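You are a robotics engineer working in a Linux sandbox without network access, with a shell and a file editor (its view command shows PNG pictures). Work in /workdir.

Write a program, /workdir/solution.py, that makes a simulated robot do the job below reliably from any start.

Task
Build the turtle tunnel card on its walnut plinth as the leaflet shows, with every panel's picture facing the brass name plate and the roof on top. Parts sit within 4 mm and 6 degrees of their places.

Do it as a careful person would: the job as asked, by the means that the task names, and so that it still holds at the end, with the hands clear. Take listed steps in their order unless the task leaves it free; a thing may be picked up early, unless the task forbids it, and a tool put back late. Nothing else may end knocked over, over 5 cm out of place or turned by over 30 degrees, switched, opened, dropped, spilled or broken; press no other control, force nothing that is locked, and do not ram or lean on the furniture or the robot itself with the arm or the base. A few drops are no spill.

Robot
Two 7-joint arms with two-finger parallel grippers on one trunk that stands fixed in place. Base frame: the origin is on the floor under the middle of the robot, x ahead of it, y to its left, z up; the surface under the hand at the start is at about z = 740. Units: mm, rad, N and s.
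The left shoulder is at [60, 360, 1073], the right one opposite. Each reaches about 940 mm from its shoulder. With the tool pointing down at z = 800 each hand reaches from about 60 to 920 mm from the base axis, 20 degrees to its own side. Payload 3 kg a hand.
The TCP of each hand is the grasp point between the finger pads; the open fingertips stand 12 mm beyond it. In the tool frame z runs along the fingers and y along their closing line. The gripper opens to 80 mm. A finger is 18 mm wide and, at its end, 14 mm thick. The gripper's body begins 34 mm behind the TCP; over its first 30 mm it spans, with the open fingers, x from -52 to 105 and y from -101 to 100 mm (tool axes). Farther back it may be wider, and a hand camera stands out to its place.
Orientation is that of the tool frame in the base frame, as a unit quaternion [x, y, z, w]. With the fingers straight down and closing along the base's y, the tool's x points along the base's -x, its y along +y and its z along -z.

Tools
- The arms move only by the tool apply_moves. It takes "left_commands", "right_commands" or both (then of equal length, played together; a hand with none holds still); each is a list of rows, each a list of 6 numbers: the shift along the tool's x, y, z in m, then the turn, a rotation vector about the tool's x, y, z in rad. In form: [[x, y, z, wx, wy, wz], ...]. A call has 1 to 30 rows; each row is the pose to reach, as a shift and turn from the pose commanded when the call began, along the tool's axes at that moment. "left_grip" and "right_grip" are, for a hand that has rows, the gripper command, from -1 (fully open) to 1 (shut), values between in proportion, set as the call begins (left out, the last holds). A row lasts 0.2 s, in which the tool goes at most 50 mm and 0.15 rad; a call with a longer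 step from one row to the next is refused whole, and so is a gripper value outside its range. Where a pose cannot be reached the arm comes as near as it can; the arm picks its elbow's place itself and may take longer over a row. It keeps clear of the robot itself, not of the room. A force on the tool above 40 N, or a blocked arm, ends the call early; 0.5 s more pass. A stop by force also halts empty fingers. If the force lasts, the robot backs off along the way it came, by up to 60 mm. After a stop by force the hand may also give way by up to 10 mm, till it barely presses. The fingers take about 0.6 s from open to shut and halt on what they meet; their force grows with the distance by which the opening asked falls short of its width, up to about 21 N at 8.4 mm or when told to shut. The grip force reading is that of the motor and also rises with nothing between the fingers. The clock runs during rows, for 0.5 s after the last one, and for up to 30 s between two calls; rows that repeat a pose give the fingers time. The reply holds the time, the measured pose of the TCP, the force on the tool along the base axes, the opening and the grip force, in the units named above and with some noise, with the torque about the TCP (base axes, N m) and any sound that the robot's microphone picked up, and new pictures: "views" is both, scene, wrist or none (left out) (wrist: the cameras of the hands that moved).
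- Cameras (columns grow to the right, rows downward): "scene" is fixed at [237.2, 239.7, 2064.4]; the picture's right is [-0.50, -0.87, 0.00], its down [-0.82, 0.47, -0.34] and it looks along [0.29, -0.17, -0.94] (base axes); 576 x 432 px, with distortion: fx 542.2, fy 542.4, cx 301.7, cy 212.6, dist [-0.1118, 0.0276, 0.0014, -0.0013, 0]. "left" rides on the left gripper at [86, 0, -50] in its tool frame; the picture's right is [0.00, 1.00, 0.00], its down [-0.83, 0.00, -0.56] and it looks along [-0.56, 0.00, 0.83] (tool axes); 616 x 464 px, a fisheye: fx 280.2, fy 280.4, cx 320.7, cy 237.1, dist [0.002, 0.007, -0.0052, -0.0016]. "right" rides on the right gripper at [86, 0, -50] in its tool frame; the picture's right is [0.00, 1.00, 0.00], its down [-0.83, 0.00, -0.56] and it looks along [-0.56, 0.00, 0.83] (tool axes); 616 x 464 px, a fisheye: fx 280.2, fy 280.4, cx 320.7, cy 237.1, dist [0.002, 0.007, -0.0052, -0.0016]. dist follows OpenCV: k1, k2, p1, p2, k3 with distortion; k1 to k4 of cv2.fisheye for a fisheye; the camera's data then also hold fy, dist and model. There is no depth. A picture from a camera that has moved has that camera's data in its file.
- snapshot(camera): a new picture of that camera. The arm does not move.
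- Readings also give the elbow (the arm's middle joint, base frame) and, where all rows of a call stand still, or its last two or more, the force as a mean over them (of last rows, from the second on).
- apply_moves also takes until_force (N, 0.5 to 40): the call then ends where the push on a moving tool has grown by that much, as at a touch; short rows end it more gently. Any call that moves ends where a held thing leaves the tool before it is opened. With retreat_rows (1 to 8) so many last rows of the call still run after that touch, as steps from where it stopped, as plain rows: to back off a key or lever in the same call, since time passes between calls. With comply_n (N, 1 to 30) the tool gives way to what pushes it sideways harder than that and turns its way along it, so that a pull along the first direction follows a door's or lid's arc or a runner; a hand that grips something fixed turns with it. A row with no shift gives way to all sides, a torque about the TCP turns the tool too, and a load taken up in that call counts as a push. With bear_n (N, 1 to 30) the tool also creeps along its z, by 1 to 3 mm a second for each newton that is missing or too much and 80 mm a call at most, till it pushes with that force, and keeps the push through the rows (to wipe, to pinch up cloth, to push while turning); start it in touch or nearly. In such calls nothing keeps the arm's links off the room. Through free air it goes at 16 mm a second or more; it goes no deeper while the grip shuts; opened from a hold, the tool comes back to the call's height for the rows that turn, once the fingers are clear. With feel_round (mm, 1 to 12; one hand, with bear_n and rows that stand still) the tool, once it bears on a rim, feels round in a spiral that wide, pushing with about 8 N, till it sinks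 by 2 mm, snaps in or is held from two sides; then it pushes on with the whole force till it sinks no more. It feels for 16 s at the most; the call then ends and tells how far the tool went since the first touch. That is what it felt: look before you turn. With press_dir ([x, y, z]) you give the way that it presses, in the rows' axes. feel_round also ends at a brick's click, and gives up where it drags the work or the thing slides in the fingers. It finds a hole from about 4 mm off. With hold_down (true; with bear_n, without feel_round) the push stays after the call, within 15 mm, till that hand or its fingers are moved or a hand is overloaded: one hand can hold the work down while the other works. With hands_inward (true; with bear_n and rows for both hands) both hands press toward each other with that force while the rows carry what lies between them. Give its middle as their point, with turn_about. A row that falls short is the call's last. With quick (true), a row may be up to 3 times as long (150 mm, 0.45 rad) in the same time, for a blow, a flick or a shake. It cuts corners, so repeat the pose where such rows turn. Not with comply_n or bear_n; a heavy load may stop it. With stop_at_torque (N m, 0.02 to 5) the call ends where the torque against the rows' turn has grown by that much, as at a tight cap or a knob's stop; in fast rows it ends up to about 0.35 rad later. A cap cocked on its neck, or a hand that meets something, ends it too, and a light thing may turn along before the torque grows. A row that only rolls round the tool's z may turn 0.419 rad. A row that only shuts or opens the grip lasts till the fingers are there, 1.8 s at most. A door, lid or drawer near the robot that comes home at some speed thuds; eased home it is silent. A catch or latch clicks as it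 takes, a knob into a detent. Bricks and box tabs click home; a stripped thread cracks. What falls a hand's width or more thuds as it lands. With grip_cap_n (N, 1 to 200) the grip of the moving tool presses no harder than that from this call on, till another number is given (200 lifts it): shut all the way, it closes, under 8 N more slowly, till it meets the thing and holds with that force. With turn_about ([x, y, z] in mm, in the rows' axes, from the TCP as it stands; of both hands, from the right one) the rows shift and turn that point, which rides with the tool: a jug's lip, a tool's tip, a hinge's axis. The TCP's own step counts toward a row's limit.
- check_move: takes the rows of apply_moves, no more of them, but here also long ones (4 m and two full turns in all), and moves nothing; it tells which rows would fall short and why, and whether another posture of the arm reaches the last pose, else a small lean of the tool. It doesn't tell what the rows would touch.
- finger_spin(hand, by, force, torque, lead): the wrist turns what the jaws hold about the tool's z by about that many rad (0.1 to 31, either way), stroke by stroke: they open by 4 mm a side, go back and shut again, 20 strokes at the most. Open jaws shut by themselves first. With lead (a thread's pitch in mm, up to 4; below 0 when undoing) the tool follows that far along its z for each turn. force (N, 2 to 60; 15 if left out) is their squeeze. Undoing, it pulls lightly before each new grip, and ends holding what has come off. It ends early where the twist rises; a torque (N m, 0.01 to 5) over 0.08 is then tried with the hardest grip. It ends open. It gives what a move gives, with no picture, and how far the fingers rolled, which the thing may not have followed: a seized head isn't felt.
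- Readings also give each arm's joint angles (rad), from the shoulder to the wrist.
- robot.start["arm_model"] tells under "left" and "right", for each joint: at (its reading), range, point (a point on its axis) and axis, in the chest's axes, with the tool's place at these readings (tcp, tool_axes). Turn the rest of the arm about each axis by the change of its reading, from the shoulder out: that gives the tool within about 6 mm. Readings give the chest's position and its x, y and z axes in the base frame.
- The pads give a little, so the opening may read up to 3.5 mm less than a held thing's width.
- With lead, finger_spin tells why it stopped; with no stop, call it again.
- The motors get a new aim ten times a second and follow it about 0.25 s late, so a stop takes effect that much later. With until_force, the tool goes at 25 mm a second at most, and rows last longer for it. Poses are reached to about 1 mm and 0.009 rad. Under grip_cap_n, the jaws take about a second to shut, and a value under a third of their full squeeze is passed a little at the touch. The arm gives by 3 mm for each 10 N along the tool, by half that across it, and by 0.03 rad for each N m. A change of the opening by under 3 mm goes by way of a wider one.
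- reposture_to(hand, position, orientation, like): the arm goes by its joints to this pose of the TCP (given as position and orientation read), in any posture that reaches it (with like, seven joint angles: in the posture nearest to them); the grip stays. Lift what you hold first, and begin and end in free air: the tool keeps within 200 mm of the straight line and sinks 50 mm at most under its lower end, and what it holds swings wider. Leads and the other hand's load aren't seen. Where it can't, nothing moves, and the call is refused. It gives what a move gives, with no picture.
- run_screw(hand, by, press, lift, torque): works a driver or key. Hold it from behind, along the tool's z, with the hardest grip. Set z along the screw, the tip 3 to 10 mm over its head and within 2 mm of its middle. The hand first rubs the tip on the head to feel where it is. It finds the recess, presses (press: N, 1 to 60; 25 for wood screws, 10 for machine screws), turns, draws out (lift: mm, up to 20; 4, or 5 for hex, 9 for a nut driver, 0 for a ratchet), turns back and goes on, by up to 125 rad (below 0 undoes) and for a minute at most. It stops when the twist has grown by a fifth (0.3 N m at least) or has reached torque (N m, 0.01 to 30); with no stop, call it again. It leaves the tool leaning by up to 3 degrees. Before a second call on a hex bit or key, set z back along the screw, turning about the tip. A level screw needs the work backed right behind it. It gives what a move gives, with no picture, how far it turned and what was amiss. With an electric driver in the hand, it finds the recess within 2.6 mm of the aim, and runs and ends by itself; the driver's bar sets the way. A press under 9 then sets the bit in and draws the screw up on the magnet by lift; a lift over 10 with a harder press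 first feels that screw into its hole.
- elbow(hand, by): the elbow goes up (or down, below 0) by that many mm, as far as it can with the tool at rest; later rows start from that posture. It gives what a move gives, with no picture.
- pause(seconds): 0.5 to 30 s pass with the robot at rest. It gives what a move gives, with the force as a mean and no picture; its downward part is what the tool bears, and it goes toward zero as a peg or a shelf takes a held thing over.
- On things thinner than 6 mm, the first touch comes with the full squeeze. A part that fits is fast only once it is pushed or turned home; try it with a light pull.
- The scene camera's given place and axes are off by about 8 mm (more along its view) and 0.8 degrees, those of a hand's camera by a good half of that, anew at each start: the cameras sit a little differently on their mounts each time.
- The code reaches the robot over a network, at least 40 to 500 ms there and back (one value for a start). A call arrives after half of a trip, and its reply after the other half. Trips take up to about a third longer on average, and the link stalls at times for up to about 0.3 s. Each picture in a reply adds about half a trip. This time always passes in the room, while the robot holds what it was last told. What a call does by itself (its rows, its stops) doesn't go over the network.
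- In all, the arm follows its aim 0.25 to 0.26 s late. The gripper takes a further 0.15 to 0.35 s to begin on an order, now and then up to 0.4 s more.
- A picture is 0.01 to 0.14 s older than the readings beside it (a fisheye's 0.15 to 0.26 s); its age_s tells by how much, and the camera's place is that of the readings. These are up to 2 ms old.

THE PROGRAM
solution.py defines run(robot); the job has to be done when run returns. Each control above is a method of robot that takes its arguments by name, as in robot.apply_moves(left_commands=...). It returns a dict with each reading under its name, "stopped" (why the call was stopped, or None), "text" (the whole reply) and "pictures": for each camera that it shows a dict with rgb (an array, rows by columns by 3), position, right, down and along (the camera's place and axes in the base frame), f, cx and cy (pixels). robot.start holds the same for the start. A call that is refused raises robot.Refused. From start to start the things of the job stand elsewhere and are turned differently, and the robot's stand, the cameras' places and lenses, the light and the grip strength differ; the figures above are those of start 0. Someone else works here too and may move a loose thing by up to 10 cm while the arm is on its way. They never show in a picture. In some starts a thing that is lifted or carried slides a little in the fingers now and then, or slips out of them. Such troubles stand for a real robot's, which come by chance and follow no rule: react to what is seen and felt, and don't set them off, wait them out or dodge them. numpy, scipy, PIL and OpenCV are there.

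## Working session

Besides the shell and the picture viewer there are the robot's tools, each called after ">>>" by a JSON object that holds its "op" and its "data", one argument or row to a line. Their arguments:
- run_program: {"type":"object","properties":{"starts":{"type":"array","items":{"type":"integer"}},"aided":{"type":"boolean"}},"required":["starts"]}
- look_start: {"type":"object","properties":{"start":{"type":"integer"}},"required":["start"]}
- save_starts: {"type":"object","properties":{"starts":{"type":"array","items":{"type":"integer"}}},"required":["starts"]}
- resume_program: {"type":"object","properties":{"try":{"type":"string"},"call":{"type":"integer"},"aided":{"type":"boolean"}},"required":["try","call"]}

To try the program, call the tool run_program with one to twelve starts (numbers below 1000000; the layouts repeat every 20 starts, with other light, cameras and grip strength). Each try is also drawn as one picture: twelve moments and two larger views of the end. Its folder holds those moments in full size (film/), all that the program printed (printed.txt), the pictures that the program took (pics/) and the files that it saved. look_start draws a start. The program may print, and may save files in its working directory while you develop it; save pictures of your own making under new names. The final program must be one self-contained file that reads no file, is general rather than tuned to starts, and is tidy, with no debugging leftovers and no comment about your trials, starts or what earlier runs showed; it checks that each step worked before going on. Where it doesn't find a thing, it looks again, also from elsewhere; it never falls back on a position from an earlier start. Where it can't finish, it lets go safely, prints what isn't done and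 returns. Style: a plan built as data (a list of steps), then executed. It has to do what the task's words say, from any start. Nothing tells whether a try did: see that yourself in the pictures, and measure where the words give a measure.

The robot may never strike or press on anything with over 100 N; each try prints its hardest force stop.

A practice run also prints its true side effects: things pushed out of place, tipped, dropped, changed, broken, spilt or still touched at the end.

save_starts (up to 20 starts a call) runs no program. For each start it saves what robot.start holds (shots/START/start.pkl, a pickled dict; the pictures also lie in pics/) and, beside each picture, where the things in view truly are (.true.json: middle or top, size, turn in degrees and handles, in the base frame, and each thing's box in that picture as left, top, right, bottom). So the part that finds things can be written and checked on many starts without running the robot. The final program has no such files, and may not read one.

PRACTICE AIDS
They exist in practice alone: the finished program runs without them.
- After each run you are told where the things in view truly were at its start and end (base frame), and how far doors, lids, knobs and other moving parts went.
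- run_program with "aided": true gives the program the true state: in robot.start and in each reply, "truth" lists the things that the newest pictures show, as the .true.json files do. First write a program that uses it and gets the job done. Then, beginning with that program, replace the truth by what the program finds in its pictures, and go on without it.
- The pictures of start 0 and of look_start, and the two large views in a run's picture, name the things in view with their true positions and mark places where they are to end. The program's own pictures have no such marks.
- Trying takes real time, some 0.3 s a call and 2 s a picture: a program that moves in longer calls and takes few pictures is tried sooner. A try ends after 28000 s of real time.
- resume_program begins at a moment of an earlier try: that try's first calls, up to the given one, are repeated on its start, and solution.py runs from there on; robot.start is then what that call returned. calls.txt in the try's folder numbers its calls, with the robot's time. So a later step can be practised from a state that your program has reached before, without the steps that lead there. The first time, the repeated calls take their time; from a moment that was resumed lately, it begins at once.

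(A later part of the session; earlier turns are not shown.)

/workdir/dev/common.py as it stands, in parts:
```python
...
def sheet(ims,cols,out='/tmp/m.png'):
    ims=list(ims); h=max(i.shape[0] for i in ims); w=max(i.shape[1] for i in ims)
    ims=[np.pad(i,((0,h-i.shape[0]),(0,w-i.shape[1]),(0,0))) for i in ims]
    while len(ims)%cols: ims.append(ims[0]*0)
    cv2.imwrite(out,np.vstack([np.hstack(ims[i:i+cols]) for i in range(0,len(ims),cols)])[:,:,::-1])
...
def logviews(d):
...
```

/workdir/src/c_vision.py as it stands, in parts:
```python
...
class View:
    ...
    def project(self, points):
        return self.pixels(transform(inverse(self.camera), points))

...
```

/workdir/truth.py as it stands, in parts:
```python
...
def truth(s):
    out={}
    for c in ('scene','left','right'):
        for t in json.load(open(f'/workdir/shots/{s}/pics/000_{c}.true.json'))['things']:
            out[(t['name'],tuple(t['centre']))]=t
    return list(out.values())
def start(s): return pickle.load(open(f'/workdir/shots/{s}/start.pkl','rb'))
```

```bash
cd /workdir && cat src/c_vision.py src/d_search.py
```

```text
# ------------------------------------------------------------------ seeing

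FISHEYE_RIM = 295.0


def hand_boxes(opening):
    """Boxes in the tool frame that hold the gripper's body and its fingers."""
    inner = opening / 2
    boxes = [((-35, -101, -260), (35, 101, -33))]
    for low, high in (((-10, inner - 1, -7), (10, inner + 15, 13)), ((-12, inner + 5, -34), (12, inner + 26, -5))):
        boxes += [(low, high), ((low[0], -high[1], low[2]), (high[0], -low[1], high[2]))]
    return [np.array(box, float) for box in boxes]


class View:
    """One picture, with its camera and the solids that stood in its way."""

    def __init__(self, picture, hand=None, solids=()):
        self.picture, self.hand, self.solids = picture, hand, list(solids)
        self.given = shift(*picture["position"])
        axes = np.array([picture["right"], picture["down"], picture["along"]]).T
        self.given[:3, :3] = Rotation.from_matrix(axes).as_matrix()
        self.image = cv2.GaussianBlur(picture["rgb"].astype(np.float32), (0, 0), 0.6)

    @property
    def camera(self):
        if self.hand is None:
            return self.given
        return shift(*-self.hand.camera_offset) @ self.given @ self.hand.mount_error

    def pixels(self, points):
        """Pixels of points that are given in the camera's frame."""
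        picture = self.picture
        x, y, z = points[..., 0], points[..., 1], points[..., 2]
        k = [float(value) for value in picture["dist"]]
        if picture["model"] == "fisheye":
            radius = np.hypot(x, y) + 1e-6
            angle = np.minimum(np.arctan2(radius, z), 1.3)
            a = angle * angle
            scale = angle * (1 + a * (k[0] + a * (k[1] + a * (k[2] + a * k[3])))) / radius
            x, y = x * scale, y * scale
        else:
            z = np.maximum(z, 1)
            x, y = x / z, y / z
            a = x * x + y * y
            scale = 1 + a * (k[0] + a * (k[1] + a * k[4]))
            x, y = (x * scale + 2 * k[2] * x * y + k[3] * (a + 2 * x * x),
                    y * scale + k[2] * (a + 2 * y * y) + 2 * k[3] * x * y)
        return np.stack([picture["cx"] + picture["f"] * x, picture["cy"] + picture["fy"] * y], axis=-1)

    def project(self, points):
        return self.pixels(transform(inverse(self.camera), points))

    def within(self, pixels):
        height, width = self.image.shape[:2]
        u, v = pixels[..., 0], pixels[..., 1]
        inside = (u > 4) & (v > 4) & (u < width - 5) & (v < height - 5)
        if self.picture["model"] == "fisheye":
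            inside &= np.hypot(u - self.picture["cx"], v - self.picture["cy"]) < FISHEYE_RIM
        return inside

    def sees(self, points, things):
        """Tells which points lie in the picture with no hand or thing before them."""
        seen = self.within(self.project(points))
        solids = self.solids + [(thing.pose, thing.shape.boxes) for thing in things if thing.pose is not None]
        for pose, boxes in solids:
            back = inverse(pose)
            origin, local = transform(back, self.camera[:3, 3]), transform(back, points)
            for low, high in boxes:
                seen &= ~crosses_box(origin, local, low + 0.2, high - 0.2)
        return seen

    def edge_samples(self, thing, things):
        samples = thing.shape.samples
        sight = transform(inverse(thing.pose), self.camera[:3, 3]) - samples[:, :3]
        facing = [(sight * samples[:, k:k + 3]).sum(axis=1) > 0 for k in (9, 12)]
        samples = samples[facing[0] != facing[1]]
        return samples[self.sees(transform(thing.pose, samples[:, :3]), things)]

    def find_edges(self, pose, samples, radius):
        """Looks across each sample for its edge: (found, offset in pixels, normal in the picture)."""
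        place = self.project(transform(pose, samples[:, :3]))
        along = self.project(transform(pose, samples[:, :3] + 0.5 * samples[:, 3:6])) - place
        across = self.project(transform(pose, samples[:, :3] + 0.5 * samples[:, 6:9])) - place
        along /= np.linalg.norm(along, axis=1, keepdims=True) + 1e-9
        normal = along[:, ::-1] * (-1, 1)
        normal *= np.where((across * normal).sum(axis=1) < 0, -1, 1)[:, None]
        steps = np.arange(-radius - 1, radius + 1.01, 0.25)
        profile = 0
        for side in (-1, 0, 1):
            spots = ((place + side * along)[:, None] + steps[:, None] * normal[:, None]).astype(np.float32)
            profile = profile + cv2.remap(self.image, spots, None, cv2.INTER_CUBIC) / 3
        slope, steps = profile[:, 4:] - profile[:, :-4], steps[2:-2]
        strength = np.sqrt((slope ** 2).mean(axis=2))
        strength[slope.sum(axis=2) * samples[:, 15:] < 0] = 0
        middle = strength[:, 1:-1]
        peaks = (middle >= strength[:, :-2]) & (middle > strength[:, 2:]) & (middle > 3)
        merit = peaks * np.sqrt(middle) * np.exp(-0.5 * (steps[1:-1] / radius) ** 2)
        best, rows = merit.argmax(axis=1) + 1, np.arange(len(samples))
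        before, top, after = (strength[rows, best + k] for k in (-1, 0, 1))
        offset = steps[best] + 0.125 * (before - after) / np.minimum(before - 2 * top + after, -1e-6)
        return peaks.any(axis=1), offset, normal


def freedom(x, y, z, roll, pitch, yaw):
    """How far a pose may be off along (mm) and about (degrees) its own axes."""
    return np.r_[x, y, z, np.radians([roll, pitch, yaw])]


PROBES = [from_vector(1e-4 * row) for row in np.eye(6)]
MOUNT_FREEDOM = freedom(5, 5, 8, 0.8, 0.8, 0.8)
WIDE = (12, 10, 8, 6, 4, 3, 2, 2)
NARROW = (5, 4, 3, 2, 2)


def fit(unknown, views, things, radii=NARROW, hands=()):
    """Moves things till their edges match the pictures.

    unknown maps each thing to its freedom; things are all that may hide them;
    the camera mounts of the hands given are corrected along with them.
    """
    owners = list(unknown) + list(hands)
    firsts = [thing.pose for thing in unknown] + [hand.mount_error for hand in hands]
    stiffness = 1 / np.concatenate(list(unknown.values()) + [MOUNT_FREEDOM] * len(hands)) ** 2
    state = np.zeros(6 * len(owners))
    for radius in radii:
        slopes, offsets = [np.zeros((0, len(state)))], [np.zeros(0)]
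        for view, thing in product(views, unknown):
            samples = view.edge_samples(thing, things)
            if not len(samples):
                continue
            found, offset, normal = view.find_edges(thing.pose, samples, radius)
            points, normal = samples[found, :3], normal[found]
            relative = inverse(view.camera) @ thing.pose
            varied = {thing: [relative @ probe for probe in PROBES]}
            if view.hand in hands:
                varied[view.hand] = [inverse(probe) @ relative for probe in PROBES]
            place = view.pixels(transform(relative, points))
            slope = np.zeros((len(points), len(state)))
            for owner, poses in varied.items():
                for k, pose in enumerate(poses):
                    moved = view.pixels(transform(pose, points)) - place
                    slope[:, 6 * owners.index(owner) + k] = (moved * normal).sum(axis=1) / 1e-4
            slopes.append(slope)
            offsets.append(offset[found])
        slope, offset = np.vstack(slopes), np.concatenate(offsets)
        step = np.zeros_like(state)
        for scale in np.geomspace(radius, radius / 5, 10):
            weight = 1 / (1 + ((offset - slope @ step) / scale) ** 2) ** 2 / scale
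            normal_matrix = slope.T @ (slope * weight[:, None]) + np.diag(stiffness)
            step = np.linalg.solve(normal_matrix, slope.T @ (weight * offset) - stiffness * state)
        state += step
        for owner, first, vector in zip(owners, firsts, state.reshape(-1, 6)):
            setattr(owner, "pose" if owner in unknown else "mount_error", first @ from_vector(vector))


def support(thing, views, things):
    """Share of the thing's visible edge samples that the pictures bear out."""
    hits = total = 0
    for view in views:
        samples = view.edge_samples(thing, things)
        if len(samples):
            found, offset, _ = view.find_edges(thing.pose, samples, 2)
            hits += np.count_nonzero(found & (np.abs(offset) < 1))
            total += len(samples)
    return hits / max(total, 30)


def likeness(tones, colour):
    """How like the colour the tones (logarithms of red, green and blue) are, from 0 to 1."""
    difference = tones - np.log(np.array(colour, np.float32))
    brightness = difference.mean(axis=-1)
    tint = ((difference - brightness[..., None]) ** 2).sum(axis=-1)
    return np.exp(-0.5 * (tint / 0.2 ** 2 + (brightness / 0.5) ** 2))


def resemblance(thing, views, poses, pairs):
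    """For each pose, how well the thing's colour ends in the pictures where the pairs say that it does."""
    points = pairs.reshape(-1, 3).astype(np.float32)
    total = np.zeros(len(poses))
    for view in views:
        tones = np.log(cv2.GaussianBlur(view.image, (0, 0), 0.7) + 4)
        alike = likeness(tones, thing.colour).ravel()
        tones = tones.reshape(-1, 3)
        for first in range(0, len(poses), 20000):
            relative = (inverse(view.camera) @ poses[first:first + 20000]).astype(np.float32)
            pixels = view.pixels(points @ relative[:, :3, :3].transpose(0, 2, 1) + relative[:, None, :3, 3])
            inside = view.within(pixels)
            index = np.where(inside, np.rint(pixels) @ np.float32([1, view.image.shape[1]]), 0).astype(int)
            on, off = index[:, 0::2], index[:, 1::2]
            contrast = np.minimum(np.abs(tones[on] - tones[off]) @ np.float32([1.2, 1.2, 1.2]), 1)
            total[first:first + 20000] += (alike[on] * contrast * (inside[:, 0::2] & inside[:, 1::2])).mean(axis=1)
    return total / len(views)


def spread_poses(centre, reach_x, reach_y, step, orientations):
    """Every orientation at every point of a level grid about the centre."""
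    x, y = np.meshgrid(span(reach_x, step), span(reach_y, step))
    poses = np.repeat((centre @ np.array(orientations))[:, None], x.size, axis=1)
    poses[:, :, :3, 3] += np.outer(x, centre[:3, 0]) + np.outer(y, centre[:3, 1])
    return poses.reshape(-1, 4, 4)


def likeliest(thing, views, poses, count):
    """The few distinct poses that resemble the pictures most, each with its resemblance."""
    pairs = thing.shape.pairs
    for stride, keep in ((7, 30000), (3, 3000)):
        if len(poses) > keep:
            poses = poses[np.argsort(-resemblance(thing, views, poses, pairs[::stride]))[:keep]]
    merits = resemblance(thing, views, poses, pairs)
    chosen = []
    for index in np.argsort(-merits)[:500]:
        if all(np.any(np.greater(gap(poses[index], pose), (8, 12))) for pose, _ in chosen):
            chosen.append((poses[index], merits[index]))
            if len(chosen) == count:
                break
    return chosen


def settle(thing, guesses, loose, views, things, radii=WIDE):
    """Fits the thing from each guess and keeps the best. Returns how well the pictures bear that out."""
    results = []
    for guess in guesses:
        thing.pose = guess
        fit({thing: loose}, views, things, radii)
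        backing = support(thing, views, things)
        results.append((backing * np.sqrt(resemblance(thing, views, thing.pose[None], thing.shape.pairs)[0] + 0.01),
                        backing, thing.pose))
    _, backing, thing.pose = max(results, key=lambda result: result[0])
    return backing
```

```bash
cd /workdir && cat src/e_motion.py dev/rec.py dev/common.py dev/t5.py
```

```text
# ------------------------------------------------------------------ moving

DOWN = turn("y", 180)
CAMERA_PLACE = np.array([86.0, 0.0, -50.0])
CAMERA_AXIS = np.array([-0.562, 0.0, 0.827])
FLANGE_LENGTH, WRIST_OFFSET, LONGEST_STRETCH = 207.0, 88.0, 703.0
MOST_ROWS = 30


class Hand:
    """One arm: its readings, the pose that it was told last, and its camera's calibration."""

    def __init__(self, side, start):
        self.side = side
        self.sign = 1 if side == "left" else -1
        self.shoulder = np.add(start["chest position"], start["arm_model"][side]["point"][0])
        self.mount_error = np.eye(4)
        self.camera_offset = np.zeros(3)
        self.held = None
        self.read(start)
        self.aim = self.tool

    def read(self, reply):
        self.tool = shift(*reply[f"{self.side}_position"])
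        self.tool[:3, :3] = Rotation.from_quat(reply[f"{self.side}_orientation"]).as_matrix()
        self.opening = reply[f"{self.side}_gripper_width"]
        self.force = np.array(reply.get(f"{self.side}_mean force", reply[f"{self.side}_contact_force"]))

    def stretch(self, pose):
        """How far the wrist must be from the shoulder, at the least, for this tool pose."""
        x, y, z = transform(inverse(pose @ shift(z=-FLANGE_LENGTH)), self.shoulder)
        return np.hypot(np.hypot(x, y) - WRIST_OFFSET, z)

    def swing(self, pose):
        """Turn of the hand in degrees: 0 with its camera looking ahead, 90 looking inward."""
        return (-self.sign * (heading(pose @ turn("z", 90)) - 90) + 90) % 360 - 90

    def can_reach(self, pose):
        return self.stretch(pose) < LONGEST_STRETCH and -50 < self.swing(pose) < 185

    def pointing(self, swing, tilt=0.0):
        """The fingers point down, or with a tilt so much away from the camera."""
        return turn("z", -self.sign * swing) @ turn("y", -tilt) @ DOWN

    def viewpoint(self, target, swing, tilt, distance, lowest):
        """A pose within reach, no lower than lowest, from which the camera sees the target."""
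        pose = shift(*target) @ self.pointing(swing, tilt) @ shift(*(-CAMERA_PLACE - distance * CAMERA_AXIS))
        pose = at_height(pose, max(pose[2, 3], lowest))
        while self.stretch(pose) > LONGEST_STRETCH - 10:
            pose = shift(*0.01 * (self.shoulder - pose[:3, 3]) * (1, 1, 0)) @ pose
        return pose


def trace(start, waypoints, pace):
    """Poses through the waypoints, at most pace mm apart, that start and end each leg gently."""
    poses = []
    for end in waypoints:
        distance, angle = gap(start, end)
        count = max(1, int(np.ceil(max(distance / pace, angle / 7.0))))
        steps = np.array([0.5] + [1.0] * (count - 1) + [0.5]) if count > 1 else np.ones(1)
        poses += [between(start, end, share) for share in np.cumsum(steps) / steps.sum()]
        start = end
    return poses


class Arms:
    """Moves the hands and takes pictures."""

    def __init__(self, robot):
        self.robot = robot
        self.hands = [Hand(side, robot.start) for side in ("left", "right")]

    def other(self, hand):
        return self.hands[1 - self.hands.index(hand)]

    def play(self, rows, **options):
        """One call: rows maps hands to poses. Returns why it was stopped, or None."""
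        for hand, poses in rows.items():
            back = inverse(hand.aim)
            vectors = [to_vector(back @ pose) * (1e-3, 1e-3, 1e-3, 1, 1, 1) for pose in poses]
            options[f"{hand.side}_commands"] = [vector.tolist() for vector in vectors]
        reply = self.robot.apply_moves(**options)
        for hand in self.hands:
            hand.read(reply)
        for hand, poses in rows.items():
            distance, angle = gap(poses[-1], hand.tool)
            hand.aim = hand.tool if reply["stopped"] or distance > 6 or angle > 2 else poses[-1]
        return reply["stopped"]

    def move(self, paths, pace=40.0, openings=None):
        """Moves hands through free air along their waypoints. Returns why it was stopped, or None."""
        rows = {hand: trace(hand.aim, waypoints, pace) for hand, waypoints in paths.items()}
        count = max(len(poses) for poses in rows.values()) + 1
        rows = {hand: poses + poses[-1:] * (count - len(poses)) for hand, poses in rows.items()}
        grips = {f"{hand.side}_grip": 1 - opening / 40 for hand, opening in (openings or {}).items()}
        for first in range(0, count, MOST_ROWS):
            stopped = self.play({hand: poses[first:first + MOST_ROWS] for hand, poses in rows.items()}, **grips)
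            if stopped:
                return stopped
        # The tool lands scattered about its aim, so each landing tells a little about where that is.
        for hand in paths:
            hand.aim = between(hand.aim, hand.tool, 1.0 if gap(hand.aim, hand.tool)[0] > 2.5 else 0.3)
        return None

    def feel(self, hand, end, force, pace):
        """Moves straight to end, or till the push has grown by force. Returns why it was stopped, or None."""
        start = hand.aim
        poses = trace(start, [end], max(pace, gap(start, end)[0] / (MOST_ROWS - 5)))
        stopped = self.play({hand: poses + poses[-1:] * 2}, until_force=force)
        if stopped:
            way = end[:3, 3] - start[:3, 3]
            hand.aim = between(start, end, (hand.tool[:3, 3] - start[:3, 3]) @ way / (way @ way))
        return stopped

    def grip(self, hand, opening):
        self.play({hand: [hand.aim] * 3}, **{f"{hand.side}_grip": 1 - opening / 40})

    def view_of(self, picture, hand=None):
        return View(picture, hand, [(each.tool, hand_boxes(each.opening)) for each in self.hands])

    def look(self, hand=None):
        """A picture from a hand's camera, or else from the scene camera."""
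        camera = hand.side if hand else "scene"
        return self.view_of(self.robot.snapshot(camera=camera)["pictures"][camera], hand)


# ---- development recorder
import pickle as _pk
class _Rec:
    def __init__(s,robot):
        s._r=robot; s.start=robot.start; s.Refused=robot.Refused; s._f=open('log.pkl','wb'); _pk.dump(('start',{},robot.start),s._f); s.last=robot.start; s.n=0
    def __getattr__(s,name):
        def call(**kw):
            r=getattr(s._r,name)(**kw); s.n+=1; _pk.dump((name,kw,r),s._f); s._f.flush(); s.last=r
            if r.get('stopped'): print(f'   [call {s.n} t={r.get("t")}] STOP:',r['stopped'][:150])
            for l in r.get('text','').split('\n'):
                if any(w in l for w in ('sound','heard','thud','click')): print(f'   [call {s.n}] SOUND:',l)
            return r
        return call
_run=run
def run(robot):
    np.set_printoptions(suppress=True,linewidth=170,precision=2)
    return _run(_Rec(robot))
import sys,pickle,glob
src=''.join(open(f).read() for f in sorted(glob.glob('/workdir/src/*.py')))
exec(compile(src,'/workdir/dev/_all.py','exec'),globals()); open('/workdir/dev/_all.py','w').write(src)
np.set_printoptions(suppress=True,linewidth=170,precision=2)
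def draw(view,things,allthings=None,s=2,crop=None):
    im=cv2.resize(view.picture['rgb'],None,fx=s,fy=s,interpolation=cv2.INTER_CUBIC)
    for t in things:
        if t.pose is None: continue
        sm=view.edge_samples(t,allthings or things)
        if not len(sm): continue
        f,o,n=view.find_edges(t.pose,sm,2)
        for u,g in zip(view.project(transform(t.pose,sm[:,:3])),f&(abs(o)<1)):
            cv2.circle(im,tuple(np.round(((u+.5)*s-.5)*8).astype(int)),9,(0,255,0) if g else (255,0,0),-1,cv2.LINE_AA,3)
    if crop: im=im[crop[1]*s:crop[3]*s,crop[0]*s:crop[2]*s]
    return im[::-1,::-1] if view.hand else im
def sheet(ims,cols,out='/tmp/m.png'):
    ims=list(ims); h=max(i.shape[0] for i in ims); w=max(i.shape[1] for i in ims)
    ims=[np.pad(i,((0,h-i.shape[0]),(0,w-i.shape[1]),(0,0))) for i in ims]
    while len(ims)%cols: ims.append(ims[0]*0)
    cv2.imwrite(out,np.vstack([np.hstack(ims[i:i+cols]) for i in range(0,len(ims),cols)])[:,:,::-1])
def pv(T): v=to_vector(T); return np.r_[v[:3],Rotation.from_matrix(T[:3,:3]).as_euler('xyz',degrees=True)]
def readlog(d):
    out=[]; f=open(f'/workdir/runs/{d}/log.pkl','rb')
    while True:
        try: out.append(pickle.load(f))
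        except EOFError: return out
class Fake:
    def __init__(s,start): s.start=start
def logviews(d):
    log=readlog(d); arms=Arms(Fake(log[0][2])); vs=[]
    for i,(n,kw,r) in enumerate(log[1:],1):
        if 'left_position' in r:
            for h in arms.hands: h.read(r)
        if n=='snapshot':
            h={'left':arms.hands[0],'right':arms.hands[1]}.get(kw['camera'])
            v=arms.view_of(r['pictures'][kw['camera']],h); v.tool=h.tool if h else None; v.call=i; v.truth=r.get('truth'); vs.append(v)
    return arms,vs
class T:
    def __init__(s,shape,pose,name=''): s.shape=shape; s.pose=pose; s.name=name
from common import *
import time
sys.path.insert(0,'/workdir'); from truth import truth
COL=dict(blue=(46,61,99),crea=(154,142,110),gree=(83,117,54),pink=(159,92,94),teal=(54,112,105))
def C(shape,col,name=''):
    t=T(shape,None,name); t.colour=col; return t
for s in map(int,sys.argv[1:]):
    arms,vs=logviews(f'007_start{s}')
    tr={t['name']+(str(t['yaw']) if 'wall' in t['name'] else ''):t for t in truth(s)}
    pl=C(plinth_shape(),(118,84,66))
    t0=time.time()
    for v in vs[1:3]:
        poses=spread_poses(shift(660,0,774),240,400,5,[turn('z',a) for a in span(45,5)])
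        ch=likeliest(pl,[v],poses,3)
        b=settle(pl,[c for c,_ in ch],freedom(10,10,10,.1,.1,5),[v],[pl])
        print(s,v.hand.side,[round(m,2) for _,m in ch],pv(pl.pose)[[0,1,2,5]]-np.r_[np.add(tr['walnut plinth']['centre'],[7.5,0,11]),0],round(b,2),round(time.time()-t0,1))
    cal=vs[3:7]+vs[9:13]
    for h in arms.hands: h.camera_offset=np.mean([v.given[:3,3]-transform(v.tool,CAMERA_PLACE) for v in vs if v.hand is h],0)
    fit({pl:freedom(10,10,10,.01,.01,5)},cal,[pl],(24,20,16,14)+WIDE,arms.hands)
    fit({pl:freedom(10,10,10,.01,.01,5)},vs[1:],[pl],NARROW,arms.hands)
    print('  plinth',pv(pl.pose),np.array([support(pl,[v],[pl]) for v in vs[1:]]))
    al=[pl]
    sv=[vs[i] for i in (1,2,7,8,13,14)]
    for sg in (1,-1):
        t0=time.time()
        w=C(wall_shape(),(175,163,140)); al.append(w)
        poses=spread_poses(pl.pose@shift(0,sg*200,-8),130,130,2.5,[turn('z',0),turn('z',180)])
        vv=[vs[i] for i in (1,2,3,4,9,10)]
        ch=likeliest(w,vv,poses,3); b=settle(w,[c for c,_ in ch],freedom(4,4,2,1,1,4),vv,al)
        print('  wall',[round(m,2) for _,m in ch],pv(inverse(pl.pose)@w.pose),round(b,2),round(time.time()-t0,1))
    for k in ('blue','teal','gree','pink','crea'):
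        t0=time.time()
        p=C(panel_shape(),COL[k]); 
        poses=spread_poses(pl.pose@shift(0,0,-23),150,330,3,[turn('y',a) for a in (-4,0,4)])
        for o in al[1:]:
            poses=poses[np.linalg.norm((poses[:,:2,3]-o.pose[:2,3])/(25,55),axis=1)>1]
        al.append(p)
        ch=likeliest(p,sv,poses,3); b=settle(p,[c for c,_ in ch],freedom(4,4,.5,.2,3,3),sv,al)
        print('  ',k,[round(m,2) for _,m in ch],pv(inverse(pl.pose)@p.pose),round(b,2),round(time.time()-t0,1))
    t0=time.time()
    r=C(roof_shape(),(118,84,66))
    poses=spread_poses(pl.pose@shift(-80,0,-27),220,450,6,[turn('z',a) for a in range(0,180,6)])
    poses=poses[np.linalg.norm(poses[:,:2,3]-pl.pose[:2,3],axis=1)>100]; al.append(r)
    ch=likeliest(r,sv,poses,3); b=settle(r,[c for c,_ in ch],freedom(6,6,5,6,6,5),sv,al)
    t=tr['walnut roof']
    print('   roof',[round(m,2) for _,m in ch],pv(r.pose@shift(z=13.5)),t['centre'],(t['yaw']+90)%180,t['tilt'],round(b,2),round(time.time()-t0,1))
```

```bash
cd /workdir && cat dev/ex4.py; cat dev/ex3.py; cat truth.py; python3 -c "
from truth import *
for t in truth(0): print(t)
s=start(0); print(s.keys()); print(s['text'])"
```

```text
def run(robot):
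    arms=Arms(robot); L,R=arms.hands
    arms.move({h:[shift(540,h.sign*230,1050)@DOWN] for h in arms.hands})
    arms.look(); arms.look(L); arms.look(R)
    t=[x for x in robot.last['truth']+robot.start['truth'] if 'plinth' in x['name']][0]
    c=np.array(t['centre'])+[7.5,0,11]
    for h in arms.hands:
        o=arms.other(h)
        arms.move({o:[shift(480,o.sign*400,1020)@DOWN]})
        for sw,tilt,d in ((-35,0,200),(30,28,200),(60,-15,200),(125,0,200)):
            arms.move({h:[h.viewpoint(c,sw,tilt,d,c[2]+135)]}); arms.look(h); print(h.side,sw,h.tool[:3,3],h.stretch(h.tool),h.swing(h.tool))
        for off,sw,tilt,d in ((230,40,0,300),(230,0,15,260)):
            arms.move({h:[h.viewpoint(c+[0,h.sign*off,0],sw,tilt,d,c[2]+135)]}); arms.look(h)
def run(robot):
    L=Arm(robot,'left')
    L.go([637,87,920],DOWN); c=L.p.copy()
    def pr(t): print(t,np.round(L.p-c,1),L.r['left_joint angles'],L.r['t'])
    for i in range(4): L.read(robot.pause(seconds=1)); pr('pause')
    for i in range(4): L.rel([0,0,0]); pr('zero')
    for ax in range(2):
      for sgn in (1,-1):
        for i in range(6):
            d=np.eye(3)[ax]*0.3*sgn; L.rel(d); c+=d; pr(f'ax{ax} {sgn}')
    for i in range(8): L.rel([0,0,-2]); c[2]-=2; pr('down2')
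    for i in range(4): L.rel([0,0,-4],2,until_force=5); c[2]-=4; pr('down4u')
    for i in range(3):
        L.rel([0,0,20],4); c[2]+=20; pr('up20'); L.read(robot.pause(seconds=1)); pr('pause')
        L.rel([0,0,-20],4); c[2]-=20; pr('dn20')
import json,glob,pickle
def truth(s):
    out={}
    for c in ('scene','left','right'):
        for t in json.load(open(f'/workdir/shots/{s}/pics/000_{c}.true.json'))['things']:
            out[(t['name'],tuple(t['centre']))]=t
    return list(out.values())
def start(s): return pickle.load(open(f'/workdir/shots/{s}/start.pkl','rb'))
{'name': 'grooved side wall', 'centre': [672.0, 154.0, 805.0], 'size': [12.0, 96.0, 108.0], 'yaw': -90.0, 'tilt': 0, 'foot_top_z': [751.0, 859.0], 'box': [527, 165, 596, 263]}
{'name': 'grooved side wall', 'centre': [672.0, -94.0, 805.0], 'size': [12.0, 96.0, 108.0], 'yaw': 90.0, 'tilt': 0, 'foot_top_z': [751.0, 859.0], 'box': [375, 150, 420, 270]}
{'name': 'cream window panel', 'centre': [720.0, -202.0, 791.0], 'size': [110.0, 2.0, 80.0], 'yaw': -90.0, 'tilt': 4, 'foot_top_z': [751.0, 831.0], 'box': [237, 220, 341, 256]}
{'name': 'pink coral panel', 'centre': [539.0, 262.0, 791.0], 'size': [110.0, 2.0, 80.0], 'yaw': -90.0, 'tilt': 4, 'foot_top_z': [751.0, 831.0], 'box': [579, 114, 628, 142]}
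{'name': 'green turtle panel', 'centre': [720.0, 262.0, 791.0], 'size': [110.0, 2.0, 80.0], 'yaw': -90.0, 'tilt': 3, 'foot_top_z': [751.0, 831.0], 'box': [574, 228, 612, 252]}
{'name': 'teal wave panel', 'centre': [650.0, -202.0, 791.0], 'size': [110.0, 2.0, 80.0], 'yaw': -90.0, 'tilt': 4, 'foot_top_z': [751.0, 831.0], 'box': [224, 167, 345, 196]}
{'name': 'blue bubble panel', 'centre': [630.0, 262.0, 791.0], 'size': [110.0, 2.0, 80.0], 'yaw': -90.0, 'tilt': 3, 'foot_top_z': [751.0, 831.0], 'box': [567, 174, 632, 203]}
{'name': 'walnut roof', 'centre': [519.0, -270.0, 764.0], 'size': [144.0, 100.0, 27.0], 'yaw': -101.0, 'tilt': 0, 'foot_top_z': [751.0, 778.0], 'box': [139, -7, 301, 126]}
{'name': 'walnut plinth', 'centre': [629.0, 30.0, 763.0], 'size': [150.0, 121.0, 24.0], 'yaw': -90.0, 'tilt': 0, 'foot_top_z': [751.0, 775.0], 'box': [412, 102, 553, 214]}
{'name': 'tunnel card board', 'centre': [627.0, 30.0, 752.0], 'size': [620.0, 250.0, 25.0], 'yaw': -90.0, 'tilt': 0, 'foot_top_z': [740.0, 765.0], 'box': [211, 41, 638, 240]}
{'name': 'tunnel card leaflet', 'centre': [892.0, 30.0, 873.0], 'size': [420.0, 193.0, 265.0], 'yaw': -90.0, 'tilt': 0, 'foot_top_z': [740.0, 1005.0], 'box': [309, 254, 588, 447]}
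dict_keys(['stopped', 'text', 't', 'left_position', 'left_orientation', 'left_contact_force', 'left_wrist_torque', 'left_gripper_width', 'left_grip_force', 'left_joint angles', 'left_elbow', 'right_position', 'right_orientation', 'right_contact_force', 'right_wrist_torque', 'right_gripper_width', 'right_grip_force', 'right_joint angles', 'right_elbow', 'chest position', 'chest axes', 'pictures', 'arm_model'])
t: 0.0
left_position: [574.2, 398.0, 1055.8]
left_orientation: [0.0, 1.0, 0.0, 0.0]
left_contact_force: [-0.6, 0.4, 0.3]
left_wrist_torque: [0.02, 0.01, -0.02]
left_gripper_width: 80.1
left_grip_force: 0.1
left_joint angles: [-0.098, -0.077, 0.023, 2.201, 0.002, 1.018, -0.075]
left_elbow: [117.7, 362.5, 1394.6]
right_position: [621.5, -168.1, 1007.3]
right_orientation: [0.0, 1.0, 0.0, 0.0]
right_contact_force: [0.2, 0.4, -0.6]
right_wrist_torque: [-0.02, 0.01, 0.01]
right_gripper_width: 79.8
right_grip_force: 0.0
right_joint angles: [0.262, 0.199, 0.07, 1.981, -0.017, 0.962, 0.34]
right_elbow: [196.0, -317.7, 1364.9]
chest position: [-0.1, 0.1, 1073.1]
chest axes: [[1.0, 0.0004, 0.0], [-0.0004, 1.0, 0.0], [0.0, 0.0, 1.0]]
```

View /workdir/start0/pics/000_scene.png

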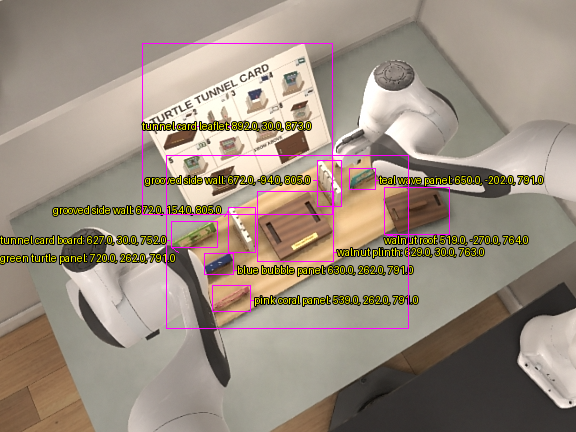

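```bash
cd /workdir/dev && cat > t6.py <<'E'
from common import *
ims=[]
for s in (1,3,6,13,14,15):
    arms,vs=logviews(f'007_start{s}')
    sys.path.insert(0,'/workdir'); from truth import truth
    b=[t for t in truth(s) if 'board' in t['name']][0]['centre']
    v=vs[4]
    yy,ss=np.meshgrid(np.linspace(215,-215,500),np.linspace(300,0,350))
    P=np.stack([b[0]+168+ss*np.cos(np.radians(63)),b[1]+yy,740+ss*np.sin(np.radians(63))],-1)
    v=vs[0]
    px=v.project(P.reshape(-1,3)).reshape(350,500,2).astype(np.float32)
    ims.append(cv2.remap(v.picture['rgb'],px,None,cv2.INTER_CUBIC))
sheet(ims,3)
E
python3 t6.py
```

```text
(no output)
```

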